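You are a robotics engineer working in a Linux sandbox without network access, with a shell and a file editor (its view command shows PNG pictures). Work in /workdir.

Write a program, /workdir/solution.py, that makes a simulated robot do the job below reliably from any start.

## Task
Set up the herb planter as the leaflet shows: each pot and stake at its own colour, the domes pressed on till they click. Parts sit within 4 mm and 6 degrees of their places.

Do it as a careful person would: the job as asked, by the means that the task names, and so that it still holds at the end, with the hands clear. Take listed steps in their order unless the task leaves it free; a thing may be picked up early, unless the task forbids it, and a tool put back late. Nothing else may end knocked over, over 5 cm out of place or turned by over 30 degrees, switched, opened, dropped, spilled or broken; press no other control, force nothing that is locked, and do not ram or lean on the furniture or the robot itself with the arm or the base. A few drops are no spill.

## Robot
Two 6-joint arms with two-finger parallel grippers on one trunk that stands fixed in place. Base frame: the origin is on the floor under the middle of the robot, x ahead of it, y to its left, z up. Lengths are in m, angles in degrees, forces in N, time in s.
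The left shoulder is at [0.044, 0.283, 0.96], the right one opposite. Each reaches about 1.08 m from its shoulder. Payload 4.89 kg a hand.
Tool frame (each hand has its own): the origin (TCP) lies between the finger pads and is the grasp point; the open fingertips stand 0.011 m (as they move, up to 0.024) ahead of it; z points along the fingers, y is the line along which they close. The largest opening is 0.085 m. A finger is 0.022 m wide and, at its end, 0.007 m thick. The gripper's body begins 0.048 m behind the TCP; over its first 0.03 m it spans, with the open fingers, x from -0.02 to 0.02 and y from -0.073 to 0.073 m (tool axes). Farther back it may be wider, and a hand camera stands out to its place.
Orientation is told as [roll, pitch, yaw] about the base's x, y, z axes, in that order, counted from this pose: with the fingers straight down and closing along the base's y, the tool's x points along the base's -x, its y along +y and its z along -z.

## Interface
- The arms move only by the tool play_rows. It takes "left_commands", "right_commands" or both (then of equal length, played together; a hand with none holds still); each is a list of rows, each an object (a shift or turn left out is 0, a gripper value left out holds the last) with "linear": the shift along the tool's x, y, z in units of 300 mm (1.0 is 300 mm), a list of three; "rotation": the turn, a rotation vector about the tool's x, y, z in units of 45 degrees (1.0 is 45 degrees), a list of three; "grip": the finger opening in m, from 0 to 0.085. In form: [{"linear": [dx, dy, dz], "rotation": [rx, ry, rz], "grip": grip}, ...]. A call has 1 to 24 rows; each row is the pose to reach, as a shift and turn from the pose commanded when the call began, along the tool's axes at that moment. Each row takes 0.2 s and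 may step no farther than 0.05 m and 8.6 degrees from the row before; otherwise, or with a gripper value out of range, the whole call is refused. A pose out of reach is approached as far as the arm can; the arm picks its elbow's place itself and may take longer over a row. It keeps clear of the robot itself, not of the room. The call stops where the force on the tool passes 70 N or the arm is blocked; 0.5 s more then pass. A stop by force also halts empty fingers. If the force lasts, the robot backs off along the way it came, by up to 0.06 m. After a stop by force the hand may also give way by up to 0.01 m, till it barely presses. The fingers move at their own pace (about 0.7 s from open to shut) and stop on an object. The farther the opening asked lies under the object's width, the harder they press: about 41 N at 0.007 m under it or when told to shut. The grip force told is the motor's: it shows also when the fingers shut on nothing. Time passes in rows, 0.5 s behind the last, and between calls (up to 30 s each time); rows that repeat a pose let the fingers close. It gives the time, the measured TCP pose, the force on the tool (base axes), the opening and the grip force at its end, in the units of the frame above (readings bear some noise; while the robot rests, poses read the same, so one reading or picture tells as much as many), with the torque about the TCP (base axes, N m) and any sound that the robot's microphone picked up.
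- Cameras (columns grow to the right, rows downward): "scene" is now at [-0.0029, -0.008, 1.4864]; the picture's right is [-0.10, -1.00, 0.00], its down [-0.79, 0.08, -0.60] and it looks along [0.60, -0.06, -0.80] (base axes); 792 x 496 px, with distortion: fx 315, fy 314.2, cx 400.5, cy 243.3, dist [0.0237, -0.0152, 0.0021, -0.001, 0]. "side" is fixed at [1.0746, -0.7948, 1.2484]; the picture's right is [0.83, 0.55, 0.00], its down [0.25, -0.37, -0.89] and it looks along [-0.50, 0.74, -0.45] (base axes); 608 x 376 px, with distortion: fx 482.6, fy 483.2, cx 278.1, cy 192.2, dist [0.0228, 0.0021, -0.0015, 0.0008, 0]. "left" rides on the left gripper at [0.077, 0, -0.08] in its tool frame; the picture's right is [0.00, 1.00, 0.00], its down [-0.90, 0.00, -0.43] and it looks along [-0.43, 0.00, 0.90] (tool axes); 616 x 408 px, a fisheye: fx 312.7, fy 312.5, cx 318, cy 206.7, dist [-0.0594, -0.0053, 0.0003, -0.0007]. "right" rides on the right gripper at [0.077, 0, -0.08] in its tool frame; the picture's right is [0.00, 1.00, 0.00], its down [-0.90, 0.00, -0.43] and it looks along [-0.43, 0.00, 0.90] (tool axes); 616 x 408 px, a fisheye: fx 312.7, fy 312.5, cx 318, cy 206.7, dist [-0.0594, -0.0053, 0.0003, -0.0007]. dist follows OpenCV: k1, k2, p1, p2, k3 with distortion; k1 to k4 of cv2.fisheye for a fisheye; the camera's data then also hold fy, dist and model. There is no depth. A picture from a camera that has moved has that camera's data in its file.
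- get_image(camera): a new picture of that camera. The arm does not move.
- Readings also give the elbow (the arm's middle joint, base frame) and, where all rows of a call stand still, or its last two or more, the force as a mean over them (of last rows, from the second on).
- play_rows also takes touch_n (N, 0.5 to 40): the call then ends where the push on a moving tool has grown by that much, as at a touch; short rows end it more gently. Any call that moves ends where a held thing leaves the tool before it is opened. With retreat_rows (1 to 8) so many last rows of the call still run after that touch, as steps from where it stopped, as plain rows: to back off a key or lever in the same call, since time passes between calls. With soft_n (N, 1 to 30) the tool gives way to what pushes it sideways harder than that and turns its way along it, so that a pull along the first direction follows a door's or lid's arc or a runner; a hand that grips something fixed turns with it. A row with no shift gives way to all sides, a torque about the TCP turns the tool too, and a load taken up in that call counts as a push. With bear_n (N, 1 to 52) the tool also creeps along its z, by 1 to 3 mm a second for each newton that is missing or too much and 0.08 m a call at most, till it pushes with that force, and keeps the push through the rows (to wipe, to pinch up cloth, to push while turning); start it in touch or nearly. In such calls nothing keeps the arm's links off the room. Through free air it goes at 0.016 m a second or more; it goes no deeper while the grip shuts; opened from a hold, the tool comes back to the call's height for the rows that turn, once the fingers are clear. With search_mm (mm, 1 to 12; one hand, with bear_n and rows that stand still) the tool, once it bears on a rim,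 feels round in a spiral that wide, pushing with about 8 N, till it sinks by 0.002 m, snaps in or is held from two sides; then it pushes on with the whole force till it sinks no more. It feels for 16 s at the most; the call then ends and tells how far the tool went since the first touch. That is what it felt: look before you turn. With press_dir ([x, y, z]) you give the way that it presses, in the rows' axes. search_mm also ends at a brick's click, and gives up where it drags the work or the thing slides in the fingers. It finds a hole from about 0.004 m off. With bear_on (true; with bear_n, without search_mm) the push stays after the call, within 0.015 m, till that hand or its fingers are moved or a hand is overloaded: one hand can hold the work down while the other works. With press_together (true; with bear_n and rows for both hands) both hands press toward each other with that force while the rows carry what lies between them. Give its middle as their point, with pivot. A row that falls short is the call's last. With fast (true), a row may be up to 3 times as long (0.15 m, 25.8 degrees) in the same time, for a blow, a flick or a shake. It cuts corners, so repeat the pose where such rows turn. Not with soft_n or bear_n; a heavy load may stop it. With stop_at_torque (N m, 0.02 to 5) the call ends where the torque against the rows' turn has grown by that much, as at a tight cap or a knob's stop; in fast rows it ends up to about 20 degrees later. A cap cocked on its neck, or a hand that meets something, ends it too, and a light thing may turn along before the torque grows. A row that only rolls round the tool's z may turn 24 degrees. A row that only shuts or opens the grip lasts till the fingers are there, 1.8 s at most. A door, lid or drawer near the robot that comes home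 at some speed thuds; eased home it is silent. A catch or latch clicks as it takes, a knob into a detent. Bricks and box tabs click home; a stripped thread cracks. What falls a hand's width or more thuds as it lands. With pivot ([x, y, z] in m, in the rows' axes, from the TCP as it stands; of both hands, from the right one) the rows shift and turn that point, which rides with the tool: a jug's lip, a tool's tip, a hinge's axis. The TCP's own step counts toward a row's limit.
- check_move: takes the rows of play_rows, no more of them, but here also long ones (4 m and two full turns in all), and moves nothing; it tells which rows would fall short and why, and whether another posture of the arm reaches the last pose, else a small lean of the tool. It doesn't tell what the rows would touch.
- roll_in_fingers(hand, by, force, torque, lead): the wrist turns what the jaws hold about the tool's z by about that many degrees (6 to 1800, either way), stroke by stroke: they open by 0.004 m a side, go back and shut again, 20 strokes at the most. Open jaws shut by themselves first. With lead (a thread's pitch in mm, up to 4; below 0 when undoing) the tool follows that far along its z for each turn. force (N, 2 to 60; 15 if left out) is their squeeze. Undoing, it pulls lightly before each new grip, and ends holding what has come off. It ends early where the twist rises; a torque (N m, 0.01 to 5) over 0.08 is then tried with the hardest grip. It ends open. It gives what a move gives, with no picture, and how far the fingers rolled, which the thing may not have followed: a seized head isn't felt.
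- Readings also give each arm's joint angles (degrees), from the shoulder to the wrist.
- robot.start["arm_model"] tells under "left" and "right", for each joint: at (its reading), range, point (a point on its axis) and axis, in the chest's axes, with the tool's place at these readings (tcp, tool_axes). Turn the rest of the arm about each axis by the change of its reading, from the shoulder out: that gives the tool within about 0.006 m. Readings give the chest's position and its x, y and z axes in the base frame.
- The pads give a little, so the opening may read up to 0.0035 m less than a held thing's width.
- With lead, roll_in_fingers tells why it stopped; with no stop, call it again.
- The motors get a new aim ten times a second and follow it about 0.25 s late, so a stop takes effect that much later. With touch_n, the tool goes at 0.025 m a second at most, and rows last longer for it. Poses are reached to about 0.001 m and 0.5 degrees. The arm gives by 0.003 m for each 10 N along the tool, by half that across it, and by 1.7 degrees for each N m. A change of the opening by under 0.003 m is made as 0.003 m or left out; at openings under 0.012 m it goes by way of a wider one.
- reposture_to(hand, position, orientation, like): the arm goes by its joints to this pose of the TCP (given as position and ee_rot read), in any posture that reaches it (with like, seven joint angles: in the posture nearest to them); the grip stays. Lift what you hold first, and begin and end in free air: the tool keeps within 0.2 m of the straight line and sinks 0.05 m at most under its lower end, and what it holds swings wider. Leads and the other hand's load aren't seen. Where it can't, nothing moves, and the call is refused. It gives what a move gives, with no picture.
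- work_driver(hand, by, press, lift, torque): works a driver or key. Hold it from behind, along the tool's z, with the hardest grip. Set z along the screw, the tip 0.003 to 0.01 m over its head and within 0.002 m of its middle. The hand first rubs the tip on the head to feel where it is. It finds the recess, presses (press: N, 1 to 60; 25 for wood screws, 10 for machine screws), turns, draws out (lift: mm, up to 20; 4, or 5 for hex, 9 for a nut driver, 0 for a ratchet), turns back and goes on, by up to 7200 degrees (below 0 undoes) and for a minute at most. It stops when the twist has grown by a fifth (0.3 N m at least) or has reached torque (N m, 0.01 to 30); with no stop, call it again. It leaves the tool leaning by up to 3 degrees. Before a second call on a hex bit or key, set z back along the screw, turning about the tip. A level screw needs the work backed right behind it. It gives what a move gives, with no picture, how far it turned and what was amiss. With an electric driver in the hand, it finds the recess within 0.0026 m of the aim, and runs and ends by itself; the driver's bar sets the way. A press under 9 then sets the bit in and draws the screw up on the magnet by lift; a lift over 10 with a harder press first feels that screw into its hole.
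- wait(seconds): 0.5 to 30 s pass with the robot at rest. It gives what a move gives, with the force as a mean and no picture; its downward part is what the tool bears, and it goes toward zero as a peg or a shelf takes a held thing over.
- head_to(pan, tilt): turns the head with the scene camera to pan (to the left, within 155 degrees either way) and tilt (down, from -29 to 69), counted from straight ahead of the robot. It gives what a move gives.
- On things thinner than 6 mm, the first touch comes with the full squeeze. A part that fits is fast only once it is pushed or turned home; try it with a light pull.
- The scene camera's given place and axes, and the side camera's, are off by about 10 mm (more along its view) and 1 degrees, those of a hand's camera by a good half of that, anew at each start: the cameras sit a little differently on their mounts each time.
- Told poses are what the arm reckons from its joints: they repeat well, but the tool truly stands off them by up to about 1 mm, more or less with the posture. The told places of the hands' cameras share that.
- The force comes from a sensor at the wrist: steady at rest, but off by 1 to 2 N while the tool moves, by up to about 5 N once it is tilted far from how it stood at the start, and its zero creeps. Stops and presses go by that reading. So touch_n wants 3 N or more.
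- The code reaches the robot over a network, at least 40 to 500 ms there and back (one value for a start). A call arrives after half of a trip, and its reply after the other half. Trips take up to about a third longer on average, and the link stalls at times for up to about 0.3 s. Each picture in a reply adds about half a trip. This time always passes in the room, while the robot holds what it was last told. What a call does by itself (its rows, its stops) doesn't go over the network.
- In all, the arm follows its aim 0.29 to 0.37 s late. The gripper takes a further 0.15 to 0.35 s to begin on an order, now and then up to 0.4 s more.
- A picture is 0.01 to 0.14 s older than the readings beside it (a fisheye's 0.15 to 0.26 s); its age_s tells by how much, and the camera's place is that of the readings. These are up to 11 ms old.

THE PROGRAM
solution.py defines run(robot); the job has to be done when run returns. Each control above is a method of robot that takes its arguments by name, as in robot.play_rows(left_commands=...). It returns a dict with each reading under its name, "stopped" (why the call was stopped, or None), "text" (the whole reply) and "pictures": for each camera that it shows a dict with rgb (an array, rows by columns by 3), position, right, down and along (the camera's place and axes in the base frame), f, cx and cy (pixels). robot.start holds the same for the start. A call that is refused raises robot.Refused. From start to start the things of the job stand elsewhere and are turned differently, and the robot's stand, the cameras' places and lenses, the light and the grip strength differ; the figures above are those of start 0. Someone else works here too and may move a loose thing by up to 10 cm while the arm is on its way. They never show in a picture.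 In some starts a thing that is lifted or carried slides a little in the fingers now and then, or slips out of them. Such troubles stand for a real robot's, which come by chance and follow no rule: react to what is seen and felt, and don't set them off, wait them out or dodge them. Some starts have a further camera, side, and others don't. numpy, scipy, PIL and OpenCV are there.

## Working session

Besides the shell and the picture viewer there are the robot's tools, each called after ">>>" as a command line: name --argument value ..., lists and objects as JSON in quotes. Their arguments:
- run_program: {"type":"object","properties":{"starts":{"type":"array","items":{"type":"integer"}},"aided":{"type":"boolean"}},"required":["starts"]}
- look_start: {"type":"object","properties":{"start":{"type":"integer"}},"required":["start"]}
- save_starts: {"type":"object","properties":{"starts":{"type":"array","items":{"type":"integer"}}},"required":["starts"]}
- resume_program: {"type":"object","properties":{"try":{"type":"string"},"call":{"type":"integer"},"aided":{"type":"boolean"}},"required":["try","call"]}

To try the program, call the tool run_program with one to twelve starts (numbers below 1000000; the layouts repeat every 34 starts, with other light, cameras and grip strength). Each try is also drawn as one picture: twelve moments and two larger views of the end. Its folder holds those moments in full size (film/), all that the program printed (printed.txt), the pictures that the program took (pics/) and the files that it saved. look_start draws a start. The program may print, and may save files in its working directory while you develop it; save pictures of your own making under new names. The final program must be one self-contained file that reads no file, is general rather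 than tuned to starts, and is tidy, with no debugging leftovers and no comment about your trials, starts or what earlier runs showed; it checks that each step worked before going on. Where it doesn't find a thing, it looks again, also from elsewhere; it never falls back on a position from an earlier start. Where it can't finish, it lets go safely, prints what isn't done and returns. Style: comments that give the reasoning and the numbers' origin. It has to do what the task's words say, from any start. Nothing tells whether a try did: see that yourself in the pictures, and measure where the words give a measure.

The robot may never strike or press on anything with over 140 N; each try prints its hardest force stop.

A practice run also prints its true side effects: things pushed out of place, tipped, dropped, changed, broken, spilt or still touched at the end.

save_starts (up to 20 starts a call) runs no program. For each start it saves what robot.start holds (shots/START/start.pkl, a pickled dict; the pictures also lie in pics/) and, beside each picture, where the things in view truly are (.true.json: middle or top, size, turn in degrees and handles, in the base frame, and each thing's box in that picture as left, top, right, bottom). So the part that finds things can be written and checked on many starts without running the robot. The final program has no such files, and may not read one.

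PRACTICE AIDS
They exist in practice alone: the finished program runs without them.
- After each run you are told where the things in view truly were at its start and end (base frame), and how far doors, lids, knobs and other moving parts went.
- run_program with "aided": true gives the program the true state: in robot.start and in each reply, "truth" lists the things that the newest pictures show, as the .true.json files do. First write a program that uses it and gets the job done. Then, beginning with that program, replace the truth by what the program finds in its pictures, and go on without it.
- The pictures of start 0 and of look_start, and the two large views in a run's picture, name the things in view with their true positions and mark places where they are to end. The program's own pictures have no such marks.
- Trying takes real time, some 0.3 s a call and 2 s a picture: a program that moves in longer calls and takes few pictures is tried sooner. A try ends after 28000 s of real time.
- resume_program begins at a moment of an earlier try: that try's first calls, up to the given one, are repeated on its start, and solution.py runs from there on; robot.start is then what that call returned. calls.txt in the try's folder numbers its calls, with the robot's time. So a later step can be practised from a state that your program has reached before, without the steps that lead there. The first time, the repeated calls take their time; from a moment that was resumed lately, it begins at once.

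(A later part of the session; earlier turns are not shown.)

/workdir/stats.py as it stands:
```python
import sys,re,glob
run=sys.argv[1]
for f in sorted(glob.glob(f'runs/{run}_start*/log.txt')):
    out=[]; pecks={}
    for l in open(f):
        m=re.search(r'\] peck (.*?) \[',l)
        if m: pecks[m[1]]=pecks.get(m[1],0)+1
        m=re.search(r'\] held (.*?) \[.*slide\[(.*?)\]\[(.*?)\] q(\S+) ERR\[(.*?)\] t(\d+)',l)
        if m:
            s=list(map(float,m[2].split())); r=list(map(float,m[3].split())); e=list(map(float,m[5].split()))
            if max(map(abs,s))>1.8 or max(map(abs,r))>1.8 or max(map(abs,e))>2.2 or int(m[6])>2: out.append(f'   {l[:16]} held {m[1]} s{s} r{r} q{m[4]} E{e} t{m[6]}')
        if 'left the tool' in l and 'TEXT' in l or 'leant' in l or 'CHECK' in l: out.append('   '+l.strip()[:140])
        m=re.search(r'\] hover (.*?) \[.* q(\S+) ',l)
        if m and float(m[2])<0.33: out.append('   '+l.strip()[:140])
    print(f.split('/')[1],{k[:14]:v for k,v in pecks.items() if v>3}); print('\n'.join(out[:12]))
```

>>> run_program --starts '[9,17,18,19,20,21,22,23,24,25,26,27]' --aided true

```text
start 9: the program ran to its end; ended at 867 s after 435 calls; force stops 0; side effects: none; picture: runs/024_start9/film.png
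truly, at the start (base frame, m): pot deck middle [0.595, 0.218, 0.773], turned 0.0 degrees; basil seedling pot middle [0.369, 0.308, 0.786], turned -66.0 degrees; basil stake middle [0.335, 0.481, 0.779], turned 0.0 degrees; dill seedling pot middle [0.279, 0.213, 0.786], turned 114.0 degrees; dill stake middle [0.335, 0.385, 0.779], turned 0.0 degrees; thyme seedling pot middle [0.269, 0.305, 0.786], turned -123.0 degrees; thyme stake middle [0.335, 0.529, 0.779], turned 0.0 degrees; cress seedling pot middle [0.369, 0.181, 0.786], turned -4.0 degrees; cress stake middle [0.335, 0.433, 0.779], turned 0.0 degrees; water gauge middle [0.817, 0.4, 0.795], turned 0.0 degrees; lamp mast middle [0.89, 0.45, 0.766], turned 0.0 degrees; grow lamp middle [0.608, 0.51, 0.768], turned -178.0 degrees; clear dome middle [0.817, 0.3, 0.774], turned 0.0 degrees; clear dome middle [0.962, 0.165, 0.769], turned 59.0 degrees; clear dome middle [0.9, 0.3, 0.774], turned 0.0 degrees; clear dome middle [0.83, 0.222, 0.774], turned 107.0 degrees
truly, at the end (base frame, m): pot deck middle [0.596, 0.351, 0.821], turned 0.0 degrees; basil seedling pot middle [0.489, 0.359, 0.816], turned -65.0 degrees; basil stake middle [0.489, 0.318, 0.815], turned 0.0 degrees; dill seedling pot middle [0.552, 0.359, 0.816], turned 142.0 degrees; dill stake middle [0.552, 0.318, 0.815], turned 0.0 degrees; thyme seedling pot middle [0.642, 0.359, 0.816], turned -133.0 degrees; thyme stake middle [0.641, 0.318, 0.815], turned 0.0 degrees; cress seedling pot middle [0.704, 0.359, 0.816], turned 24.0 degrees; cress stake middle [0.705, 0.318, 0.815], turned 0.0 degrees; water gauge middle [0.738, 0.323, 0.806], turned -21.0 degrees; lamp mast middle [0.595, 0.412, 0.881], turned -180.0 degrees; grow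 lamp middle [0.595, 0.379, 0.967], turned 0.0 degrees; clear dome middle [0.642, 0.359, 0.845], turned 9.0 degrees; clear dome middle [0.552, 0.359, 0.845], turned -153.0 degrees; clear dome middle [0.704, 0.359, 0.845], turned 42.0 degrees; clear dome middle [0.489, 0.359, 0.845], turned 145.0 degrees
the part slipped out of the fingers
The planter is set up.
real 2122s cpu 103s shots 87

start 17: the program ran to its end; ended at 941 s after 443 calls; force stops 0; side effects: none; picture: runs/024_start17/film.png
truly, at the start (base frame, m): pot deck middle [0.61, -0.09, 0.773], turned -45.0 degrees; basil seedling pot middle [0.523, 0.133, 0.786], turned 38.0 degrees; basil stake middle [0.612, 0.28, 0.779], turned -45.0 degrees; dill seedling pot middle [0.389, 0.12, 0.786], turned -45.0 degrees; dill stake middle [0.545, 0.212, 0.779], turned -45.0 degrees; thyme seedling pot middle [0.453, 0.184, 0.786], turned -45.0 degrees; thyme stake middle [0.646, 0.314, 0.779], turned -45.0 degrees; cress seedling pot middle [0.448, 0.061, 0.786], turned -45.0 degrees; cress stake middle [0.578, 0.246, 0.779], turned -45.0 degrees; water gauge middle [0.896, -0.118, 0.795], turned -45.0 degrees; lamp mast middle [0.983, -0.135, 0.766], turned -45.0 degrees; grow lamp middle [0.814, 0.114, 0.768], turned -45.0 degrees; clear dome middle [0.808, -0.19, 0.774], turned -2.0 degrees; clear dome middle [0.86, -0.351, 0.769], turned -136.0 degrees; clear dome middle [0.866, -0.257, 0.774], turned 120.0 degrees; clear dome middle [0.747, -0.248, 0.774], turned 163.0 degrees
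truly, at the end (base frame, m): pot deck middle [0.704, 0.004, 0.821], turned -45.0 degrees; basil seedling pot middle [0.634, 0.087, 0.816], turned 35.0 degrees; basil stake middle [0.605, 0.057, 0.815], turned -45.0 degrees; dill seedling pot middle [0.679, 0.041, 0.816], turned -111.0 degrees; dill stake middle [0.649, 0.013, 0.815], turned -45.0 degrees; thyme seedling pot middle [0.742, -0.023, 0.816], turned -107.0 degrees; thyme stake middle [0.713, -0.051, 0.815], turned -45.0 degrees; cress seedling pot middle [0.787, -0.067, 0.816], turned -91.0 degrees; cress stake middle [0.757, -0.096, 0.815], turned -45.0 degrees; water gauge middle [0.784, -0.116, 0.806], turned 69.0 degrees; lamp mast middle [0.748, 0.048, 0.881], turned 135.0 degrees; grow lamp middle [0.724, 0.024, 0.967], turned -45.0 degrees; clear dome middle [0.787, -0.067, 0.845], turned 11.0 degrees; clear dome middle [0.634, 0.087, 0.845], turned -71.0 degrees; clear dome middle [0.742, -0.023, 0.845], turned 113.0 degrees; clear dome middle [0.679, 0.041, 0.845], turned 145.0 degrees
the part slipped out of the fingers
the part slipped out of the fingers
The planter is set up.
real 2255s cpu 125s shots 92

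start 18: the program ran to its end; ended at 806 s after 424 calls; force stops 0; side effects: none; picture: runs/024_start18/film.png
truly, at the start (base frame, m): pot deck middle [0.54, -0.161, 0.773], turned -45.0 degrees; basil seedling pot middle [0.441, 0.054, 0.786], turned -45.0 degrees; basil stake middle [0.542, 0.209, 0.779], turned -45.0 degrees; dill seedling pot middle [0.306, 0.032, 0.786], turned -115.0 degrees; dill stake middle [0.474, 0.141, 0.779], turned -45.0 degrees; thyme seedling pot middle [0.373, 0.126, 0.786], turned -34.0 degrees; thyme stake middle [0.576, 0.243, 0.779], turned -45.0 degrees; cress seedling pot middle [0.357, -0.036, 0.786], turned 132.0 degrees; cress stake middle [0.508, 0.175, 0.779], turned -45.0 degrees; water gauge middle [0.825, -0.189, 0.795], turned -45.0 degrees; lamp mast middle [0.912, -0.205, 0.766], turned -45.0 degrees; grow lamp middle [0.744, 0.043, 0.768], turned -45.0 degrees; clear dome middle [0.754, -0.26, 0.774], turned -45.0 degrees; clear dome middle [0.713, -0.439, 0.77], turned 139.0 degrees; clear dome middle [0.792, -0.345, 0.774], turned -175.0 degrees; clear dome middle [0.691, -0.323, 0.774], turned -45.0 degrees
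truly, at the end (base frame, m): pot deck middle [0.634, -0.067, 0.821], turned -45.0 degrees; basil seedling pot middle [0.563, 0.014, 0.816], turned -60.0 degrees; basil stake middle [0.534, -0.014, 0.815], turned -46.0 degrees; dill seedling pot middle [0.608, -0.03, 0.816], turned 180.0 degrees; dill stake middle [0.578, -0.059, 0.815], turned -45.0 degrees; thyme seedling pot middle [0.672, -0.093, 0.816], turned -98.0 degrees; thyme stake middle [0.642, -0.123, 0.815], turned -45.0 degrees; cress seedling pot middle [0.716, -0.139, 0.816], turned 87.0 degrees; cress stake middle [0.686, -0.167, 0.815], turned -45.0 degrees; water gauge middle [0.713, -0.187, 0.806], turned 71.0 degrees; lamp mast middle [0.677, -0.023, 0.881], turned 135.0 degrees; grow lamp middle [0.654, -0.047, 0.967], turned -45.0 degrees; clear dome middle [0.672, -0.093, 0.845], turned -40.0 degrees; clear dome middle [0.563, 0.014, 0.845], turned 173.0 degrees; clear dome middle [0.716, -0.139, 0.845], turned 177.0 degrees; clear dome middle [0.608, -0.03, 0.845], turned -59.0 degrees
the dome for the red pot isn't where it was seen
The planter is set up.
real 2020s cpu 96s shots 87

start 19: the program ran to its end; ended at 753 s after 417 calls; force stops 0; side effects: none; picture: runs/024_start19/film.png
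truly, at the start (base frame, m): pot deck middle [0.575, -0.125, 0.773], turned -45.0 degrees; basil seedling pot middle [0.476, 0.09, 0.786], turned -45.0 degrees; basil stake middle [0.577, 0.245, 0.779], turned -45.0 degrees; dill seedling pot middle [0.343, 0.076, 0.786], turned -132.0 degrees; dill stake middle [0.509, 0.177, 0.779], turned -45.0 degrees; thyme seedling pot middle [0.438, 0.177, 0.786], turned 163.0 degrees; thyme stake middle [0.611, 0.279, 0.779], turned -45.0 degrees; cress seedling pot middle [0.412, 0.035, 0.786], turned 130.0 degrees; cress stake middle [0.543, 0.211, 0.779], turned -45.0 degrees; water gauge middle [0.861, -0.153, 0.795], turned -45.0 degrees; lamp mast middle [0.948, -0.17, 0.766], turned -45.0 degrees; grow lamp middle [0.779, 0.079, 0.768], turned -45.0 degrees; clear dome middle [0.79, -0.224, 0.774], turned -45.0 degrees; clear dome middle [0.796, -0.43, 0.763], turned -118.0 degrees; clear dome middle [0.86, -0.318, 0.774], turned 15.0 degrees; clear dome middle [0.687, -0.341, 0.771], turned -19.0 degrees
truly, at the end (base frame, m): pot deck middle [0.668, -0.031, 0.821], turned -45.0 degrees; basil seedling pot middle [0.598, 0.05, 0.816], turned -51.0 degrees; basil stake middle [0.569, 0.022, 0.815], turned -45.0 degrees; dill seedling pot middle [0.643, 0.006, 0.816], turned 161.0 degrees; dill stake middle [0.613, -0.022, 0.815], turned -45.0 degrees; thyme seedling pot middle [0.706, -0.058, 0.816], turned 98.0 degrees; thyme stake middle [0.677, -0.086, 0.815], turned -45.0 degrees; cress seedling pot middle [0.75, -0.102, 0.816], turned 95.0 degrees; cress stake middle [0.721, -0.131, 0.815], turned -45.0 degrees; water gauge middle [0.748, -0.151, 0.806], turned 70.0 degrees; lamp mast middle [0.713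, 0.012, 0.881], turned 135.0 degrees; grow lamp middle [0.689, -0.012, 0.967], turned -45.0 degrees; clear dome middle [0.75, -0.102, 0.845], turned -50.0 degrees; clear dome middle [0.643, 0.006, 0.845], turned -118.0 degrees; clear dome middle [0.706, -0.058, 0.845], turned 9.0 degrees; clear dome middle [0.598, 0.05, 0.845], turned 39.0 degrees
The planter is set up.
real 1945s cpu 86s shots 83

start 20: the program ran to its end; ended at 809 s after 432 calls; force stops 0; side effects: none; picture: runs/024_start20/film.png
truly, at the start (base frame, m): pot deck middle [0.575, -0.125, 0.773], turned -45.0 degrees; basil seedling pot middle [0.482, 0.113, 0.786], turned -118.0 degrees; basil stake middle [0.577, 0.245, 0.779], turned -45.0 degrees; dill seedling pot middle [0.354, 0.085, 0.786], turned -45.0 degrees; dill stake middle [0.509, 0.177, 0.779], turned -45.0 degrees; thyme seedling pot middle [0.426, 0.19, 0.786], turned -90.0 degrees; thyme stake middle [0.611, 0.278, 0.779], turned -45.0 degrees; cress seedling pot middle [0.389, 0.003, 0.786], turned 65.0 degrees; cress stake middle [0.543, 0.211, 0.779], turned -45.0 degrees; water gauge middle [0.861, -0.154, 0.795], turned -45.0 degrees; lamp mast middle [0.947, -0.17, 0.766], turned -45.0 degrees; grow lamp middle [0.779, 0.079, 0.768], turned -45.0 degrees; clear dome middle [0.753, -0.268, 0.774], turned -70.0 degrees; clear dome middle [0.83, -0.393, 0.763], turned -110.0 degrees; clear dome middle [0.848, -0.283, 0.774], turned -45.0 degrees; clear dome middle [0.723, -0.345, 0.774], turned 44.0 degrees
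truly, at the end (base frame, m): pot deck middle [0.669, -0.032, 0.821], turned -45.0 degrees; basil seedling pot middle [0.599, 0.051, 0.816], turned -125.0 degrees; basil stake middle [0.57, 0.021, 0.815], turned -46.0 degrees; dill seedling pot middle [0.643, 0.006, 0.816], turned -110.0 degrees; dill stake middle [0.614, -0.023, 0.815], turned -45.0 degrees; thyme seedling pot middle [0.707, -0.058, 0.816], turned -156.0 degrees; thyme stake middle [0.678, -0.087, 0.815], turned -45.0 degrees; cress seedling pot middle [0.752, -0.103, 0.816], turned 32.0 degrees; cress stake middle [0.722, -0.132, 0.815], turned -45.0 degrees; water gauge middle [0.749, -0.152, 0.806], turned 70.0 degrees; lamp mast middle [0.713, 0.012, 0.881], turned 135.0 degrees; grow lamp middle [0.689, -0.011, 0.967], turned -45.0 degrees; clear dome middle [0.752, -0.103, 0.845], turned -84.0 degrees; clear dome middle [0.643, 0.006, 0.845], turned -115.0 degrees; clear dome middle [0.707, -0.058, 0.845], turned -50.0 degrees; clear dome middle [0.599, 0.051, 0.845], turned 99.0 degrees
The planter is set up.
real 2031s cpu 88s shots 83

start 21: the program ran to its end; ended at 774 s after 295 calls; force stops 0; side effects: none; picture: runs/024_start21/film.png
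truly, at the start (base frame, m): pot deck middle [0.575, -0.125, 0.773], turned -45.0 degrees; basil seedling pot middle [0.476, 0.09, 0.786], turned -45.0 degrees; basil stake middle [0.577, 0.245, 0.779], turned -45.0 degrees; dill seedling pot middle [0.354, 0.085, 0.786], turned -45.0 degrees; dill stake middle [0.509, 0.177, 0.779], turned -45.0 degrees; thyme seedling pot middle [0.417, 0.148, 0.786], turned -45.0 degrees; thyme stake middle [0.611, 0.278, 0.779], turned -45.0 degrees; cress seedling pot middle [0.412, 0.026, 0.786], turned -45.0 degrees; cress stake middle [0.543, 0.211, 0.779], turned -45.0 degrees; water gauge middle [0.861, -0.154, 0.795], turned -45.0 degrees; lamp mast middle [0.947, -0.17, 0.766], turned -45.0 degrees; grow lamp middle [0.779, 0.079, 0.768], turned -45.0 degrees; clear dome middle [0.79, -0.224, 0.774], turned -45.0 degrees; clear dome middle [0.776, -0.419, 0.769], turned 28.0 degrees; clear dome middle [0.867, -0.311, 0.774], turned -25.0 degrees; clear dome middle [0.711, -0.301, 0.774], turned 28.0 degrees
truly, at the end (base frame, m): pot deck middle [0.669, -0.032, 0.821], turned -45.0 degrees; basil seedling pot middle [0.598, 0.051, 0.816], turned -51.0 degrees; basil stake middle [0.577, 0.245, 0.779], turned -45.0 degrees; dill seedling pot middle [0.361, 0.039, 0.776], turned -10.0 degrees; dill stake middle [0.509, 0.177, 0.779], turned -45.0 degrees; thyme seedling pot middle [0.417, 0.148, 0.786], turned -45.0 degrees; thyme stake middle [0.611, 0.278, 0.779], turned -45.0 degrees; cress seedling pot middle [0.412, 0.026, 0.786], turned -45.0 degrees; cress stake middle [0.543, 0.211, 0.779], turned -45.0 degrees; water gauge middle [0.861, -0.154, 0.795], turned -45.0 degrees; lamp mast middle [0.947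, -0.17, 0.766], turned -45.0 degrees; grow lamp middle [0.779, 0.079, 0.768], turned -45.0 degrees; clear dome middle [0.79, -0.224, 0.774], turned -45.0 degrees; clear dome middle [0.776, -0.419, 0.769], turned 28.0 degrees; clear dome middle [0.867, -0.311, 0.774], turned -25.0 degrees; clear dome middle [0.711, -0.301, 0.774], turned 28.0 degrees
the part slipped out of the fingers
the part slipped out of the fingers
no grasp reaches the yellow pot
no grasp reaches the yellow pot
no grasp reaches the yellow pot
no grasp reaches the yellow pot
no grasp reaches the yellow pot
no grasp reaches the yellow pot
no grasp reaches the yellow pot
no grasp reaches the yellow pot
no grasp reaches the yellow pot
no grasp reaches the yellow pot
no grasp reaches the yellow pot
giving up on the yellow pot
Not done: yellow pot, purple pot, red pot, dome for the green pot, dome for the yellow pot, dome for the purple pot, dome for the red pot, green stake, yellow stake, purple stake, red stake, gauge, mast, lamp
real 1741s cpu 293s shots 85

start 22: the program ran to its end; ended at 825 s after 426 calls; force stops 0; side effects: none; picture: runs/024_start22/film.png
truly, at the start (base frame, m): pot deck middle [0.646, -0.055, 0.773], turned -45.0 degrees; basil seedling pot middle [0.547, 0.16, 0.786], turned -45.0 degrees; basil stake middle [0.648, 0.315, 0.779], turned -45.0 degrees; dill seedling pot middle [0.421, 0.178, 0.786], turned 50.0 degrees; dill stake middle [0.58, 0.247, 0.779], turned -45.0 degrees; thyme seedling pot middle [0.488, 0.219, 0.786], turned -45.0 degrees; thyme stake middle [0.682, 0.349, 0.779], turned -45.0 degrees; cress seedling pot middle [0.483, 0.097, 0.786], turned -45.0 degrees; cress stake middle [0.614, 0.281, 0.779], turned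 -45.0 degrees; water gauge middle [0.931, -0.083, 0.795], turned -45.0 degrees; lamp mast middle [1.018, -0.099, 0.766], turned -45.0 degrees; grow lamp middle [0.84, 0.161, 0.768], turned -48.0 degrees; clear dome middle [0.861, -0.154, 0.774], turned -45.0 degrees; clear dome middle [0.844, -0.344, 0.769], turned -170.0 degrees; clear dome middle [0.919, -0.212, 0.774], turned -45.0 degrees; clear dome middle [0.761, -0.27, 0.771], turned 49.0 degrees
truly, at the end (base frame, m): pot deck middle [0.739, 0.039, 0.821], turned -45.0 degrees; basil seedling pot middle [0.668, 0.122, 0.816], turned -48.0 degrees; basil stake middle [0.639, 0.093, 0.815], turned -45.0 degrees; dill seedling pot middle [0.713, 0.077, 0.816], turned -16.0 degrees; dill stake middle [0.685, 0.048, 0.815], turned -45.0 degrees; thyme seedling pot middle [0.777, 0.013, 0.816], turned -103.0 degrees; thyme stake middle [0.748, -0.016, 0.815], turned -45.0 degrees; cress seedling pot middle [0.822, -0.031, 0.816], turned -90.0 degrees; cress stake middle [0.793, -0.06, 0.815], turned -44.0 degrees; water gauge middle [0.819, -0.08, 0.806], turned 62.0 degrees; lamp mast middle [0.783, 0.083, 0.881], turned 135.0 degrees; grow lamp middle [0.76, 0.059, 0.967], turned -45.0 degrees; clear dome middle [0.777, 0.013, 0.845], turned -36.0 degrees; clear dome middle [0.713, 0.077, 0.845], turned -164.0 degrees; clear dome middle [0.822, -0.031, 0.845], turned -59.0 degrees; clear dome middle [0.668, 0.122, 0.845], turned 64.0 degrees
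The planter is set up.
real 2035s cpu 86s shots 85

start 23: the program ran to its end; ended at 838 s after 426 calls; force stops 0; side effects: none; picture: runs/024_start23/film.png
truly, at the start (base frame, m): pot deck middle [0.575, -0.125, 0.773], turned -45.0 degrees; basil seedling pot middle [0.476, 0.09, 0.786], turned -45.0 degrees; basil stake middle [0.577, 0.245, 0.779], turned -45.0 degrees; dill seedling pot middle [0.336, 0.064, 0.786], turned 118.0 degrees; dill stake middle [0.509, 0.177, 0.779], turned -45.0 degrees; thyme seedling pot middle [0.406, 0.16, 0.786], turned 22.0 degrees; thyme stake middle [0.611, 0.278, 0.779], turned -45.0 degrees; cress seedling pot middle [0.39, -0.003, 0.786], turned -146.0 degrees; cress stake middle [0.543, 0.211, 0.779], turned -45.0 degrees; water gauge middle [0.861, -0.154, 0.795], turned -45.0 degrees; lamp mast middle [0.947, -0.17, 0.766], turned -45.0 degrees; grow lamp middle [0.779, 0.079, 0.768], turned -45.0 degrees; clear dome middle [0.79, -0.224, 0.774], turned -45.0 degrees; clear dome middle [0.803, -0.365, 0.774], turned 21.0 degrees; clear dome middle [0.848, -0.283, 0.774], turned -45.0 degrees; clear dome middle [0.668, -0.328, 0.77], turned -2.0 degrees
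truly, at the end (base frame, m): pot deck middle [0.668, -0.031, 0.821], turned -45.0 degrees; basil seedling pot middle [0.597, 0.051, 0.816], turned -51.0 degrees; basil stake middle [0.568, 0.022, 0.815], turned -45.0 degrees; dill seedling pot middle [0.642, 0.006, 0.816], turned 54.0 degrees; dill stake middle [0.613, -0.023, 0.815], turned -45.0 degrees; thyme seedling pot middle [0.706, -0.058, 0.816], turned -42.0 degrees; thyme stake middle [0.677, -0.087, 0.815], turned -45.0 degrees; cress seedling pot middle [0.751, -0.102, 0.816], turned 169.0 degrees; cress stake middle [0.721, -0.131, 0.815], turned -44.0 degrees; water gauge middle [0.748, -0.151, 0.806], turned 69.0 degrees; lamp mast middle [0.712, 0.012, 0.881], turned 135.0 degrees; grow lamp middle [0.688, -0.011, 0.967], turned -45.0 degrees; clear dome middle [0.706, -0.058, 0.845], turned -42.0 degrees; clear dome middle [0.751, -0.102, 0.845], turned 15.0 degrees; clear dome middle [0.642, 0.006, 0.845], turned -48.0 degrees; clear dome middle [0.597, 0.051, 0.845], turned 25.0 degrees
The planter is set up.
real 2028s cpu 84s shots 85

start 24: the program ran to its end; ended at 721 s after 422 calls; force stops 0; side effects: none; picture: runs/024_start24/film.png
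truly, at the start (base frame, m): pot deck middle [0.539, -0.161, 0.773], turned -45.0 degrees; basil seedling pot middle [0.462, 0.085, 0.786], turned 141.0 degrees; basil stake middle [0.542, 0.209, 0.779], turned -45.0 degrees; dill seedling pot middle [0.318, 0.049, 0.786], turned -45.0 degrees; dill stake middle [0.474, 0.141, 0.779], turned -45.0 degrees; thyme seedling pot middle [0.382, 0.113, 0.786], turned -45.0 degrees; thyme stake middle [0.576, 0.243, 0.779], turned -45.0 degrees; cress seedling pot middle [0.364, 0.002, 0.786], turned 135.0 degrees; cress stake middle [0.508, 0.175, 0.779], turned -45.0 degrees; water gauge middle [0.825, -0.189, 0.795], turned -45.0 degrees; lamp mast middle [0.912, -0.205, 0.766], turned -45.0 degrees; grow lamp middle [0.744, 0.043, 0.768], turned -45.0 degrees; clear dome middle [0.769, -0.242, 0.774], turned -53.0 degrees; clear dome middle [0.759, -0.462, 0.769], turned 146.0 degrees; clear dome middle [0.803, -0.33, 0.774], turned -62.0 degrees; clear dome middle [0.691, -0.323, 0.774], turned -45.0 degrees
truly, at the end (base frame, m): pot deck middle [0.633, -0.066, 0.821], turned -45.0 degrees; basil seedling pot middle [0.563, 0.017, 0.816], turned 126.0 degrees; basil stake middle [0.534, -0.013, 0.815], turned -45.0 degrees; dill seedling pot middle [0.608, -0.029, 0.816], turned -139.0 degrees; dill stake middle [0.579, -0.058, 0.815], turned -45.0 degrees; thyme seedling pot middle [0.671, -0.092, 0.816], turned -108.0 degrees; thyme stake middle [0.642, -0.122, 0.815], turned -45.0 degrees; cress seedling pot middle [0.716, -0.136, 0.816], turned 100.0 degrees; cress stake middle [0.686, -0.166, 0.815], turned -45.0 degrees; water gauge middle [0.713, -0.185, 0.806], turned -69.0 degrees; lamp mast middle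 [0.677, -0.023, 0.881], turned 135.0 degrees; grow lamp middle [0.653, -0.047, 0.967], turned -45.0 degrees; clear dome middle [0.608, -0.029, 0.845], turned -57.0 degrees; clear dome middle [0.563, 0.017, 0.845], turned -144.0 degrees; clear dome middle [0.716, -0.136, 0.845], turned -78.0 degrees; clear dome middle [0.671, -0.092, 0.845], turned -44.0 degrees
The planter is set up.
real 1896s cpu 85s shots 84

start 25: the program ran to its end; ended at 930 s after 420 calls; force stops 0; side effects: none; picture: runs/024_start25/film.png
truly, at the start (base frame, m): pot deck middle [0.575, -0.125, 0.773], turned -45.0 degrees; basil seedling pot middle [0.459, 0.037, 0.786], turned -136.0 degrees; basil stake middle [0.577, 0.245, 0.779], turned -45.0 degrees; dill seedling pot middle [0.354, 0.085, 0.786], turned -45.0 degrees; dill stake middle [0.509, 0.177, 0.779], turned -45.0 degrees; thyme seedling pot middle [0.417, 0.148, 0.786], turned -45.0 degrees; thyme stake middle [0.611, 0.278, 0.779], turned -45.0 degrees; cress seedling pot middle [0.385, -0.008, 0.786], turned 21.0 degrees; cress stake middle [0.543, 0.211, 0.779], turned -45.0 degrees; water gauge middle [0.861, -0.154, 0.795], turned -45.0 degrees; lamp mast middle [0.947, -0.17, 0.766], turned -45.0 degrees; grow lamp middle [0.779, 0.079, 0.768], turned -45.0 degrees; clear dome middle [0.79, -0.224, 0.774], turned -45.0 degrees; clear dome middle [0.753, -0.376, 0.774], turned 165.0 degrees; clear dome middle [0.848, -0.283, 0.774], turned -45.0 degrees; clear dome middle [0.736, -0.272, 0.774], turned -43.0 degrees
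truly, at the end (base frame, m): pot deck middle [0.669, -0.032, 0.821], turned -45.0 degrees; basil seedling pot middle [0.598, 0.05, 0.816], turned -51.0 degrees; basil stake middle [0.57, 0.021, 0.815], turned -45.0 degrees; dill seedling pot middle [0.643, 0.005, 0.816], turned -112.0 degrees; dill stake middle [0.614, -0.023, 0.815], turned -45.0 degrees; thyme seedling pot middle [0.707, -0.058, 0.816], turned -101.0 degrees; thyme stake middle [0.678, -0.087, 0.815], turned -45.0 degrees; cress seedling pot middle [0.752, -0.103, 0.816], turned -24.0 degrees; cress stake middle [0.723, -0.131, 0.815], turned -45.0 degrees; water gauge middle [0.749, -0.151, 0.806], turned 70.0 degrees; lamp mast middle [0.713, 0.012, 0.881], turned 135.0 degrees; grow lamp middle [0.689, -0.011, 0.967], turned -45.0 degrees; clear dome middle [0.707, -0.058, 0.845], turned -119.0 degrees; clear dome middle [0.598, 0.05, 0.845], turned -169.0 degrees; clear dome middle [0.643, 0.005, 0.845], turned -51.0 degrees; clear dome middle [0.752, -0.103, 0.845], turned -56.0 degrees
the green pot isn't where it was seen
The planter is set up.
real 2210s cpu 101s shots 88

start 26: the program ran to its end; ended at 821 s after 414 calls; force stops 0; side effects: none; picture: runs/024_start26/film.png
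truly, at the start (base frame, m): pot deck middle [0.575, -0.125, 0.773], turned -45.0 degrees; basil seedling pot middle [0.476, 0.09, 0.786], turned -45.0 degrees; basil stake middle [0.577, 0.245, 0.779], turned -45.0 degrees; dill seedling pot middle [0.326, 0.073, 0.786], turned 167.0 degrees; dill stake middle [0.509, 0.177, 0.779], turned -45.0 degrees; thyme seedling pot middle [0.418, 0.177, 0.786], turned -40.0 degrees; thyme stake middle [0.611, 0.278, 0.779], turned -45.0 degrees; cress seedling pot middle [0.412, 0.026, 0.786], turned -45.0 degrees; cress stake middle [0.543, 0.211, 0.779], turned -45.0 degrees; water gauge middle [0.861, -0.154, 0.795], turned -45.0 degrees; lamp mast middle [0.947, -0.17, 0.766], turned -45.0 degrees; grow lamp middle [0.809, 0.063, 0.768], turned -41.0 degrees; clear dome middle [0.79, -0.224, 0.774], turned -45.0 degrees; clear dome middle [0.779, -0.425, 0.769], turned 17.0 degrees; clear dome middle [0.848, -0.283, 0.774], turned -45.0 degrees; clear dome middle [0.708, -0.363, 0.77], turned -123.0 degrees
truly, at the end (base frame, m): pot deck middle [0.669, -0.031, 0.821], turned -45.0 degrees; basil seedling pot middle [0.598, 0.051, 0.816], turned -50.0 degrees; basil stake middle [0.569, 0.022, 0.815], turned -45.0 degrees; dill seedling pot middle [0.643, 0.008, 0.816], turned 104.0 degrees; dill stake middle [0.613, -0.022, 0.815], turned -45.0 degrees; thyme seedling pot middle [0.706, -0.057, 0.816], turned -106.0 degrees; thyme stake middle [0.677, -0.086, 0.815], turned -45.0 degrees; cress seedling pot middle [0.751, -0.102, 0.816], turned -85.0 degrees; cress stake middle [0.722, -0.13, 0.815], turned -45.0 degrees; water gauge middle [0.749, -0.15, 0.806], turned 71.0 degrees; lamp mast middle [0.713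, 0.012, 0.881], turned 135.0 degrees; grow lamp middle [0.689, -0.011, 0.967], turned -45.0 degrees; clear dome middle [0.751, -0.102, 0.845], turned -51.0 degrees; clear dome middle [0.598, 0.051, 0.845], turned 111.0 degrees; clear dome middle [0.706, -0.057, 0.845], turned -49.0 degrees; clear dome middle [0.643, 0.008, 0.845], turned -118.0 degrees
the red pot isn't where it was seen
The planter is set up.
real 2097s cpu 101s shots 86

start 27: the program ran to its end; ended at 859 s after 416 calls; force stops 0; side effects: none; picture: runs/024_start27/film.png
truly, at the start (base frame, m): pot deck middle [0.575, -0.125, 0.773], turned -45.0 degrees; basil seedling pot middle [0.476, 0.09, 0.786], turned -45.0 degrees; basil stake middle [0.577, 0.245, 0.779], turned -45.0 degrees; dill seedling pot middle [0.344, 0.095, 0.786], turned -15.0 degrees; dill stake middle [0.509, 0.177, 0.779], turned -45.0 degrees; thyme seedling pot middle [0.417, 0.148, 0.786], turned -45.0 degrees; thyme stake middle [0.611, 0.278, 0.779], turned -45.0 degrees; cress seedling pot middle [0.415, 0.009, 0.786], turned -173.0 degrees; cress stake middle [0.543, 0.211, 0.779], turned -45.0 degrees; water gauge middle [0.861, -0.154, 0.795], turned -45.0 degrees; lamp mast middle [0.947, -0.17, 0.766], turned -45.0 degrees; grow lamp middle [0.779, 0.079, 0.768], turned -45.0 degrees; clear dome middle [0.788, -0.209, 0.774], turned -93.0 degrees; clear dome middle [0.742, -0.393, 0.771], turned -170.0 degrees; clear dome middle [0.848, -0.283, 0.774], turned -45.0 degrees; clear dome middle [0.726, -0.288, 0.774], turned -45.0 degrees
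truly, at the end (base frame, m): pot deck middle [0.669, -0.031, 0.821], turned -45.0 degrees; basil seedling pot middle [0.598, 0.05, 0.816], turned -51.0 degrees; basil stake middle [0.569, 0.022, 0.815], turned -45.0 degrees; dill seedling pot middle [0.642, 0.006, 0.816], turned -79.0 degrees; dill stake middle [0.614, -0.022, 0.815], turned -45.0 degrees; thyme seedling pot middle [0.706, -0.057, 0.816], turned -110.0 degrees; thyme stake middle [0.677, -0.086, 0.815], turned -45.0 degrees; cress seedling pot middle [0.752, -0.102, 0.816], turned 142.0 degrees; cress stake middle [0.722, -0.131, 0.815], turned -45.0 degrees; water gauge middle [0.749, -0.15, 0.806], turned 70.0 degrees; lamp mast middle [0.712, 0.012, 0.881], turned 135.0 degrees; grow lamp middle [0.689, -0.011, 0.967], turned -45.0 degrees; clear dome middle [0.642, 0.006, 0.845], turned -75.0 degrees; clear dome middle [0.598, 0.05, 0.845], turned -143.0 degrees; clear dome middle [0.752, -0.102, 0.845], turned -60.0 degrees; clear dome middle [0.706, -0.057, 0.845], turned -51.0 degrees
the part slipped out of the fingers
The planter is set up.
real 2089s cpu 103s shots 86
```

```bash
cd /workdir && cp -r src old/src_024 && cp solution.py old/solution_024.py; grep -v candidate runs/024_start21/log.txt | grep -E "yellow pot|MOVED dill|TEXT|CHECK|PRINT" | grep -v "dome for" | cut -c1-190 | head -24; python stats.py 024 2>&1 | grep -v '^$' | cut -c1-170
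```

```text
[84 149s p24] found yellow pot [-303.7   -8.7  751.1] t1.3 y44.5 q0.65 sh0.63 L109 [74 51]  ERR[-0.3 -0.5  0.1] t0 y0
[93 194s p25] TEXT ['stopped in row 5 (right hand): the held thing left the tool; the commanded pose is now the measured one']
[95 198s p25] PRINT the part slipped out of the fingers
[138 301s p35] plan yellow pot cost 1.0 right [-304.6   -7.6  814.7] r[-1.0  0.0 95.0] -> [-44.5 141.5 844.3] r[-0.0  0.0 30.0] 
[141 304s p36] hover yellow pot [-303.9   -8.6  751.7] t0.7 y44.3 q0.78 sh0.75 L80 [78]  ERR[-0.1 -0.6  0.7] t0 y0
[141 304s p36] hover2 yellow pot [-303.9   -8.6  751.6] t0.8 y44.3 q0.70 sh0.69 L189 [77 72 52]  ERR[-0.1 -0.6  0.6] t0 y0
[145 312s p36] gripped yellow pot [-304.3   -8.3  814.9] r[-1.0  0.0 94.0] F [0.9 0.2 1.0] op 43.9 
[147 315s p36] TEXT ['stopped in row 4 (right hand): the held thing left the tool; the commanded pose is now the measured one']
[149 318s p36] PRINT the part slipped out of the fingers
[149 318s p36] trouble yellow pot
[152 323s p36] MOVED dill seedling pot [-304.0   -8.0  786.0] -> [-266.0  -35.0  776.0] t76 y35
[161 340s p40] found yellow pot [-294.0  -15.7  767.1] t75.7 y54.8 q0.14 sh0.51 L199 [16 11  0 65]  ERR[ 0.1 -0.3 -0.3] t76 y35
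[161 340s p40] PRINT no grasp reaches the yellow pot
[161 340s p40] trouble yellow pot
[173 393s p44] stock yellow pot [-294.2  -15.4  767.2] t76.4 y54.0 q0.26 sh0.47 L215 [61 10 36 11]  ERR[-0.2 -0.2 -0.5] t76 y35
[173 393s p44] PRINT no grasp reaches the yellow pot
[173 393s p44] trouble yellow pot
[185 436s p48] stock yellow pot [-294.3  -15.6  766.9] t76.2 y54.4 q0.25 sh0.47 L217 [36 60  4 11]  ERR[-0.2 -0.3 -0.8] t76 y35
[185 436s p48] PRINT no grasp reaches the yellow pot
[185 436s p48] trouble yellow pot
[197 475s p52] stock yellow pot [-294.2  -15.5  767.1] t76.1 y54.8 q0.25 sh0.48 L218 [ 4 37 58  8]  ERR[-0.1 -0.2 -0.5] t76 y35
[197 475s p52] PRINT no grasp reaches the yellow pot
[197 475s p52] trouble yellow pot
[209 512s p56] stock yellow pot [-294.3  -15.5  767.0] t76.1 y54.9 q0.26 sh0.47 L218 [56  5 38 12]  ERR[-0.3 -0.2 -0.6] t76 y35
024_start17 {}
   [124 264s p31] TEXT ['stopped in row 2 (right hand): the held thing left the tool; the commanded pose is now the measured one']
   [162 354s p39] TEXT ['stopped in row 2 (right hand): the held thing left the tool; the commanded pose is now the measured one']
024_start18 {'green stake': 5}
   [228 432s p49] hover dome for the red pot [310.1  46.4 751.1] t1.5 y43.9 q0.11 sh0.10 L60 [11]  ERR[79.7  9.3  0.6] t0 y-126
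024_start19 {'purple stake': 8}
024_start20 {'purple stake': 10}
024_start21 {}
   [93 194s p25] TEXT ['stopped in row 5 (right hand): the held thing left the tool; the commanded pose is now the measured one']
   [147 315s p36] TEXT ['stopped in row 4 (right hand): the held thing left the tool; the commanded pose is now the measured one']
024_start22 {'dome for the g': 5, 'mast': 4}
024_start23 {'deck': 6, 'green stake': 4}
024_start24 {'lamp': 5}
024_start25 {}
   [105 242s p28] hover green pot [-197.8   32.1  752.0] t1.0 y44.5 q0.00 sh0.00 L81 [0]  ERR[  4.6 -85.0   1.0] t0 y-61
024_start26 {}
   [151 300s p37] hover red pot [-222.6   -4.9  752.1] t0.5 y44.4 q0.00 sh0.00 L78 [0]  ERR[  6.6 -75.9   1.1] t0 y5
024_start27 {}
   [288 567s p60] TEXT ['stopped in row 5 (right hand): the held thing left the tool; the commanded pose is now the measured one']
024_start9 {}
   [130 274s p31] TEXT ['heard: thud', 'stopped in row 5 (left hand): the held thing left the tool; the commanded pose is now the measured one'
```

```bash
cd /workdir && grep -v candidate runs/024_start27/log.txt | awk '/left the tool/{f=1} f' | grep -vE "check (dome|.*pot)|stock|MOVED clear" | head -14 | cut -c1-190; echo; grep -v candidate runs/024_start21/log.txt | awk '/left the tool/{f=1} f' | grep -vE "stock" | head -12 | cut -c1-190; echo;  grep -v candidate runs/024_start17/log.txt | awk '/left the tool/{f=1} f' | grep -E "MOVED|found|plan|PRINT" | head -14 | cut -c1-170
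```

```text
[288 567s p60] TEXT ['stopped in row 5 (right hand): the held thing left the tool; the commanded pose is now the measured one']
[290 571s p60] PRINT the part slipped out of the fingers
[290 571s p60] trouble purple stake
[306 605s p64] searching tank 4
[306 605s p64] found purple stake [-258.2  313.0  750.3] t0.2 y179.5 q0.57 sh0.53 L44 [59 50 55 60]  ERR[ 0.3 -0.2 -0.7] t0 y-0
[306 605s p64] plan purple stake cost 7.7 left [-258.2  312.8  813.0] r[ 0.0 -0.0 89.0] -> [ 45.3 100.4 848.9] r[ 0.0  0.0 90.0] 
[309 618s p65] hover purple stake [-258.5  314.1  750.1] t1.3 y-0.3 q0.62 sh0.51 L13 [62]  ERR[ 0.2  0.4 -0.9] t0 y-0
[309 618s p65] hover2 purple stake [-258.5  313.4  750.3] t0.8 y-0.5 q0.57 sh0.54 L58 [60 58 48 56 60]  ERR[ 0.2  0.0 -0.7] t0 y-0
[313 627s p65] gripped purple stake [-258.0  312.5  813.2] r[ 0.0 -0.0 89.0] F [-0.3 -0.3  1.1] op 30.1 
[316 634s p65] MOVED thyme stake [-258.0  312.0  779.0] -> [ 47.0 102.0 856.0] t0 y1
[316 634s p66] held purple stake [ 46.2 101.9 827.1] t0.5 y0.4 q0.56 sh0.49 L21 [56] slide[-0.3  0.2 -0.1][-0.1 -0.3  0.0] s0.49/0.50 high None ERR[-0.3  0.0 -0.9] t0 y1
[316 634s p66] base deck [  0.5 133.3 816.3] t0.2 y-0.0 q0.78 sh0.73 L78 [77] d[0.4 0.0 0.0][-0.0 -0.0 -0.1] ERR[-0.3 -0.4 -0.7] t0 y-0
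[318 640s p66] peck purple stake [0.0 0.0] [-0.1  0.1  0.1] F [0.6 0.1 1.4] op 30.1 
[321 644s p66] MOVED thyme stake [ 47.0 102.0 856.0] -> [ 45.0 100.0 815.0] t0 y-0

[93 194s p25] TEXT ['stopped in row 5 (right hand): the held thing left the tool; the commanded pose is now the measured one']
[95 198s p25] PRINT the part slipped out of the fingers
[95 198s p25] trouble deck
[108 221s p29] searching tank 4
[108 221s p29] found deck [  2.0   0.8 768.8] t0.3 y0.5 q0.69 sh0.72 L1610 [73 75 58 66]  ERR[ 0.5  0.1 -0.2] t0 y0
[108 221s p29] plan deck cost 1.1 right [  2.0   2.6 796.3] r[ 0.0 -0.0 91.0] -> [  0.5 135.2 844.3] r[-0.0  0.0 90.0] 
[111 253s p30] hover deck [  1.9   0.9 768.8] t0.2 y0.5 q0.70 sh0.71 L431 [69]  ERR[ 0.4  0.3 -0.2] t0 y0
[111 253s p30] hover2 deck [  2.0   0.8 768.9] t0.2 y0.5 q0.69 sh0.72 L2041 [69 74 74 57 67]  ERR[ 0.4  0.2 -0.1] t0 y0
[115 262s p30] gripped deck [  1.6   3.1 796.6] r[ 0.0  0.0 91.0] F [-0.6 -0.5  2.2] op 11.9 
[118 267s p30] MOVED pot deck [  1.0   1.0 773.0] -> [  0.0 133.0 845.0] t1 y0
[118 267s p31] held deck [  0.6 133.3 840.5] t0.5 y0.4 q0.70 sh0.73 L356 [69] slide[ 0.5 -0.2  0.2][0.1 0.3 0.1] s0.73/0.73 high None ERR[ 0.2  0.5 -0.5] t1 y0
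[118 267s p31] base tank [  0.4 133.7 815.8] t0.0 y0.1 q0.72 sh0.71 L113 [72] d[-0.1  0.5 -0.0][-0.0  0.0 -0.1] 

[126 268s p31] PRINT the part slipped out of the fingers
[138 290s p35] found yellow pot [-304.9   -6.8  751.5] t0.4 y-84.3 q0.75 sh0.75 L268 [76 75 74 74]  ERR[-0.2  0.2  0.5] t0 y-1
[138 290s p35] plan yellow pot cost 1.0 right [-304.4   -6.7  815.1] r[ 0.0  0.0 96.0] -> [-44.3 141.3 844.5] r[ 0.0  0.0 30.0] 
[148 327s p36] MOVED dill seedling pot [-304.0   -7.0  786.0] -> [-45.0 142.0 866.0] t0 y-67
[154 339s p37] MOVED dill seedling pot [-45.0 142.0 866.0] -> [-44.0 141.0 816.0] t0 y-67
[154 339s p38] plan purple pot cost 0.9 right [-304.2   83.4  815.2] r[-0.0  0.0 95.0] -> [ 46.0 141.2 844.5] r[ 0.0  0.0 30.0] 
[164 358s p39] PRINT the part slipped out of the fingers
[176 381s p43] found purple pot [-305.5   83.9  751.7] t0.3 y59.5 q0.64 sh0.62 L269 [67 58 68 59]  ERR[0.3 0.4 0.7] t0 y-3
[176 381s p43] plan purple pot cost 0.8 right [-305.2   84.1  815.3] r[ 0.0  0.0 90.0] -> [ 46.0 141.2 844.5] r[ 0.0  0.0 30.0] 
[187 417s p44] MOVED thyme seedling pot [-304.0   84.0  786.0] -> [ 45.0 141.0 865.0] t0 y-62
[192 427s p45] MOVED thyme seedling pot [ 45.0 141.0 865.0] -> [ 47.0 141.0 816.0] t0 y-62
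[192 427s p46] plan red pot cost 0.6 right [-221.5   -6.9  815.6] r[-0.0  0.0 85.0] -> [109.0 140.5 844.5] r[ 0.0  0.0 40.0] 
[202 446s p47] MOVED cress seedling pot [-221.0   -7.0  786.0] -> [108.0 140.0 865.0] t1 y-45
[207 456s p48] MOVED cress seedling pot [108.0 140.0 865.0] -> [108.0 140.0 816.0] t0 y-46
```

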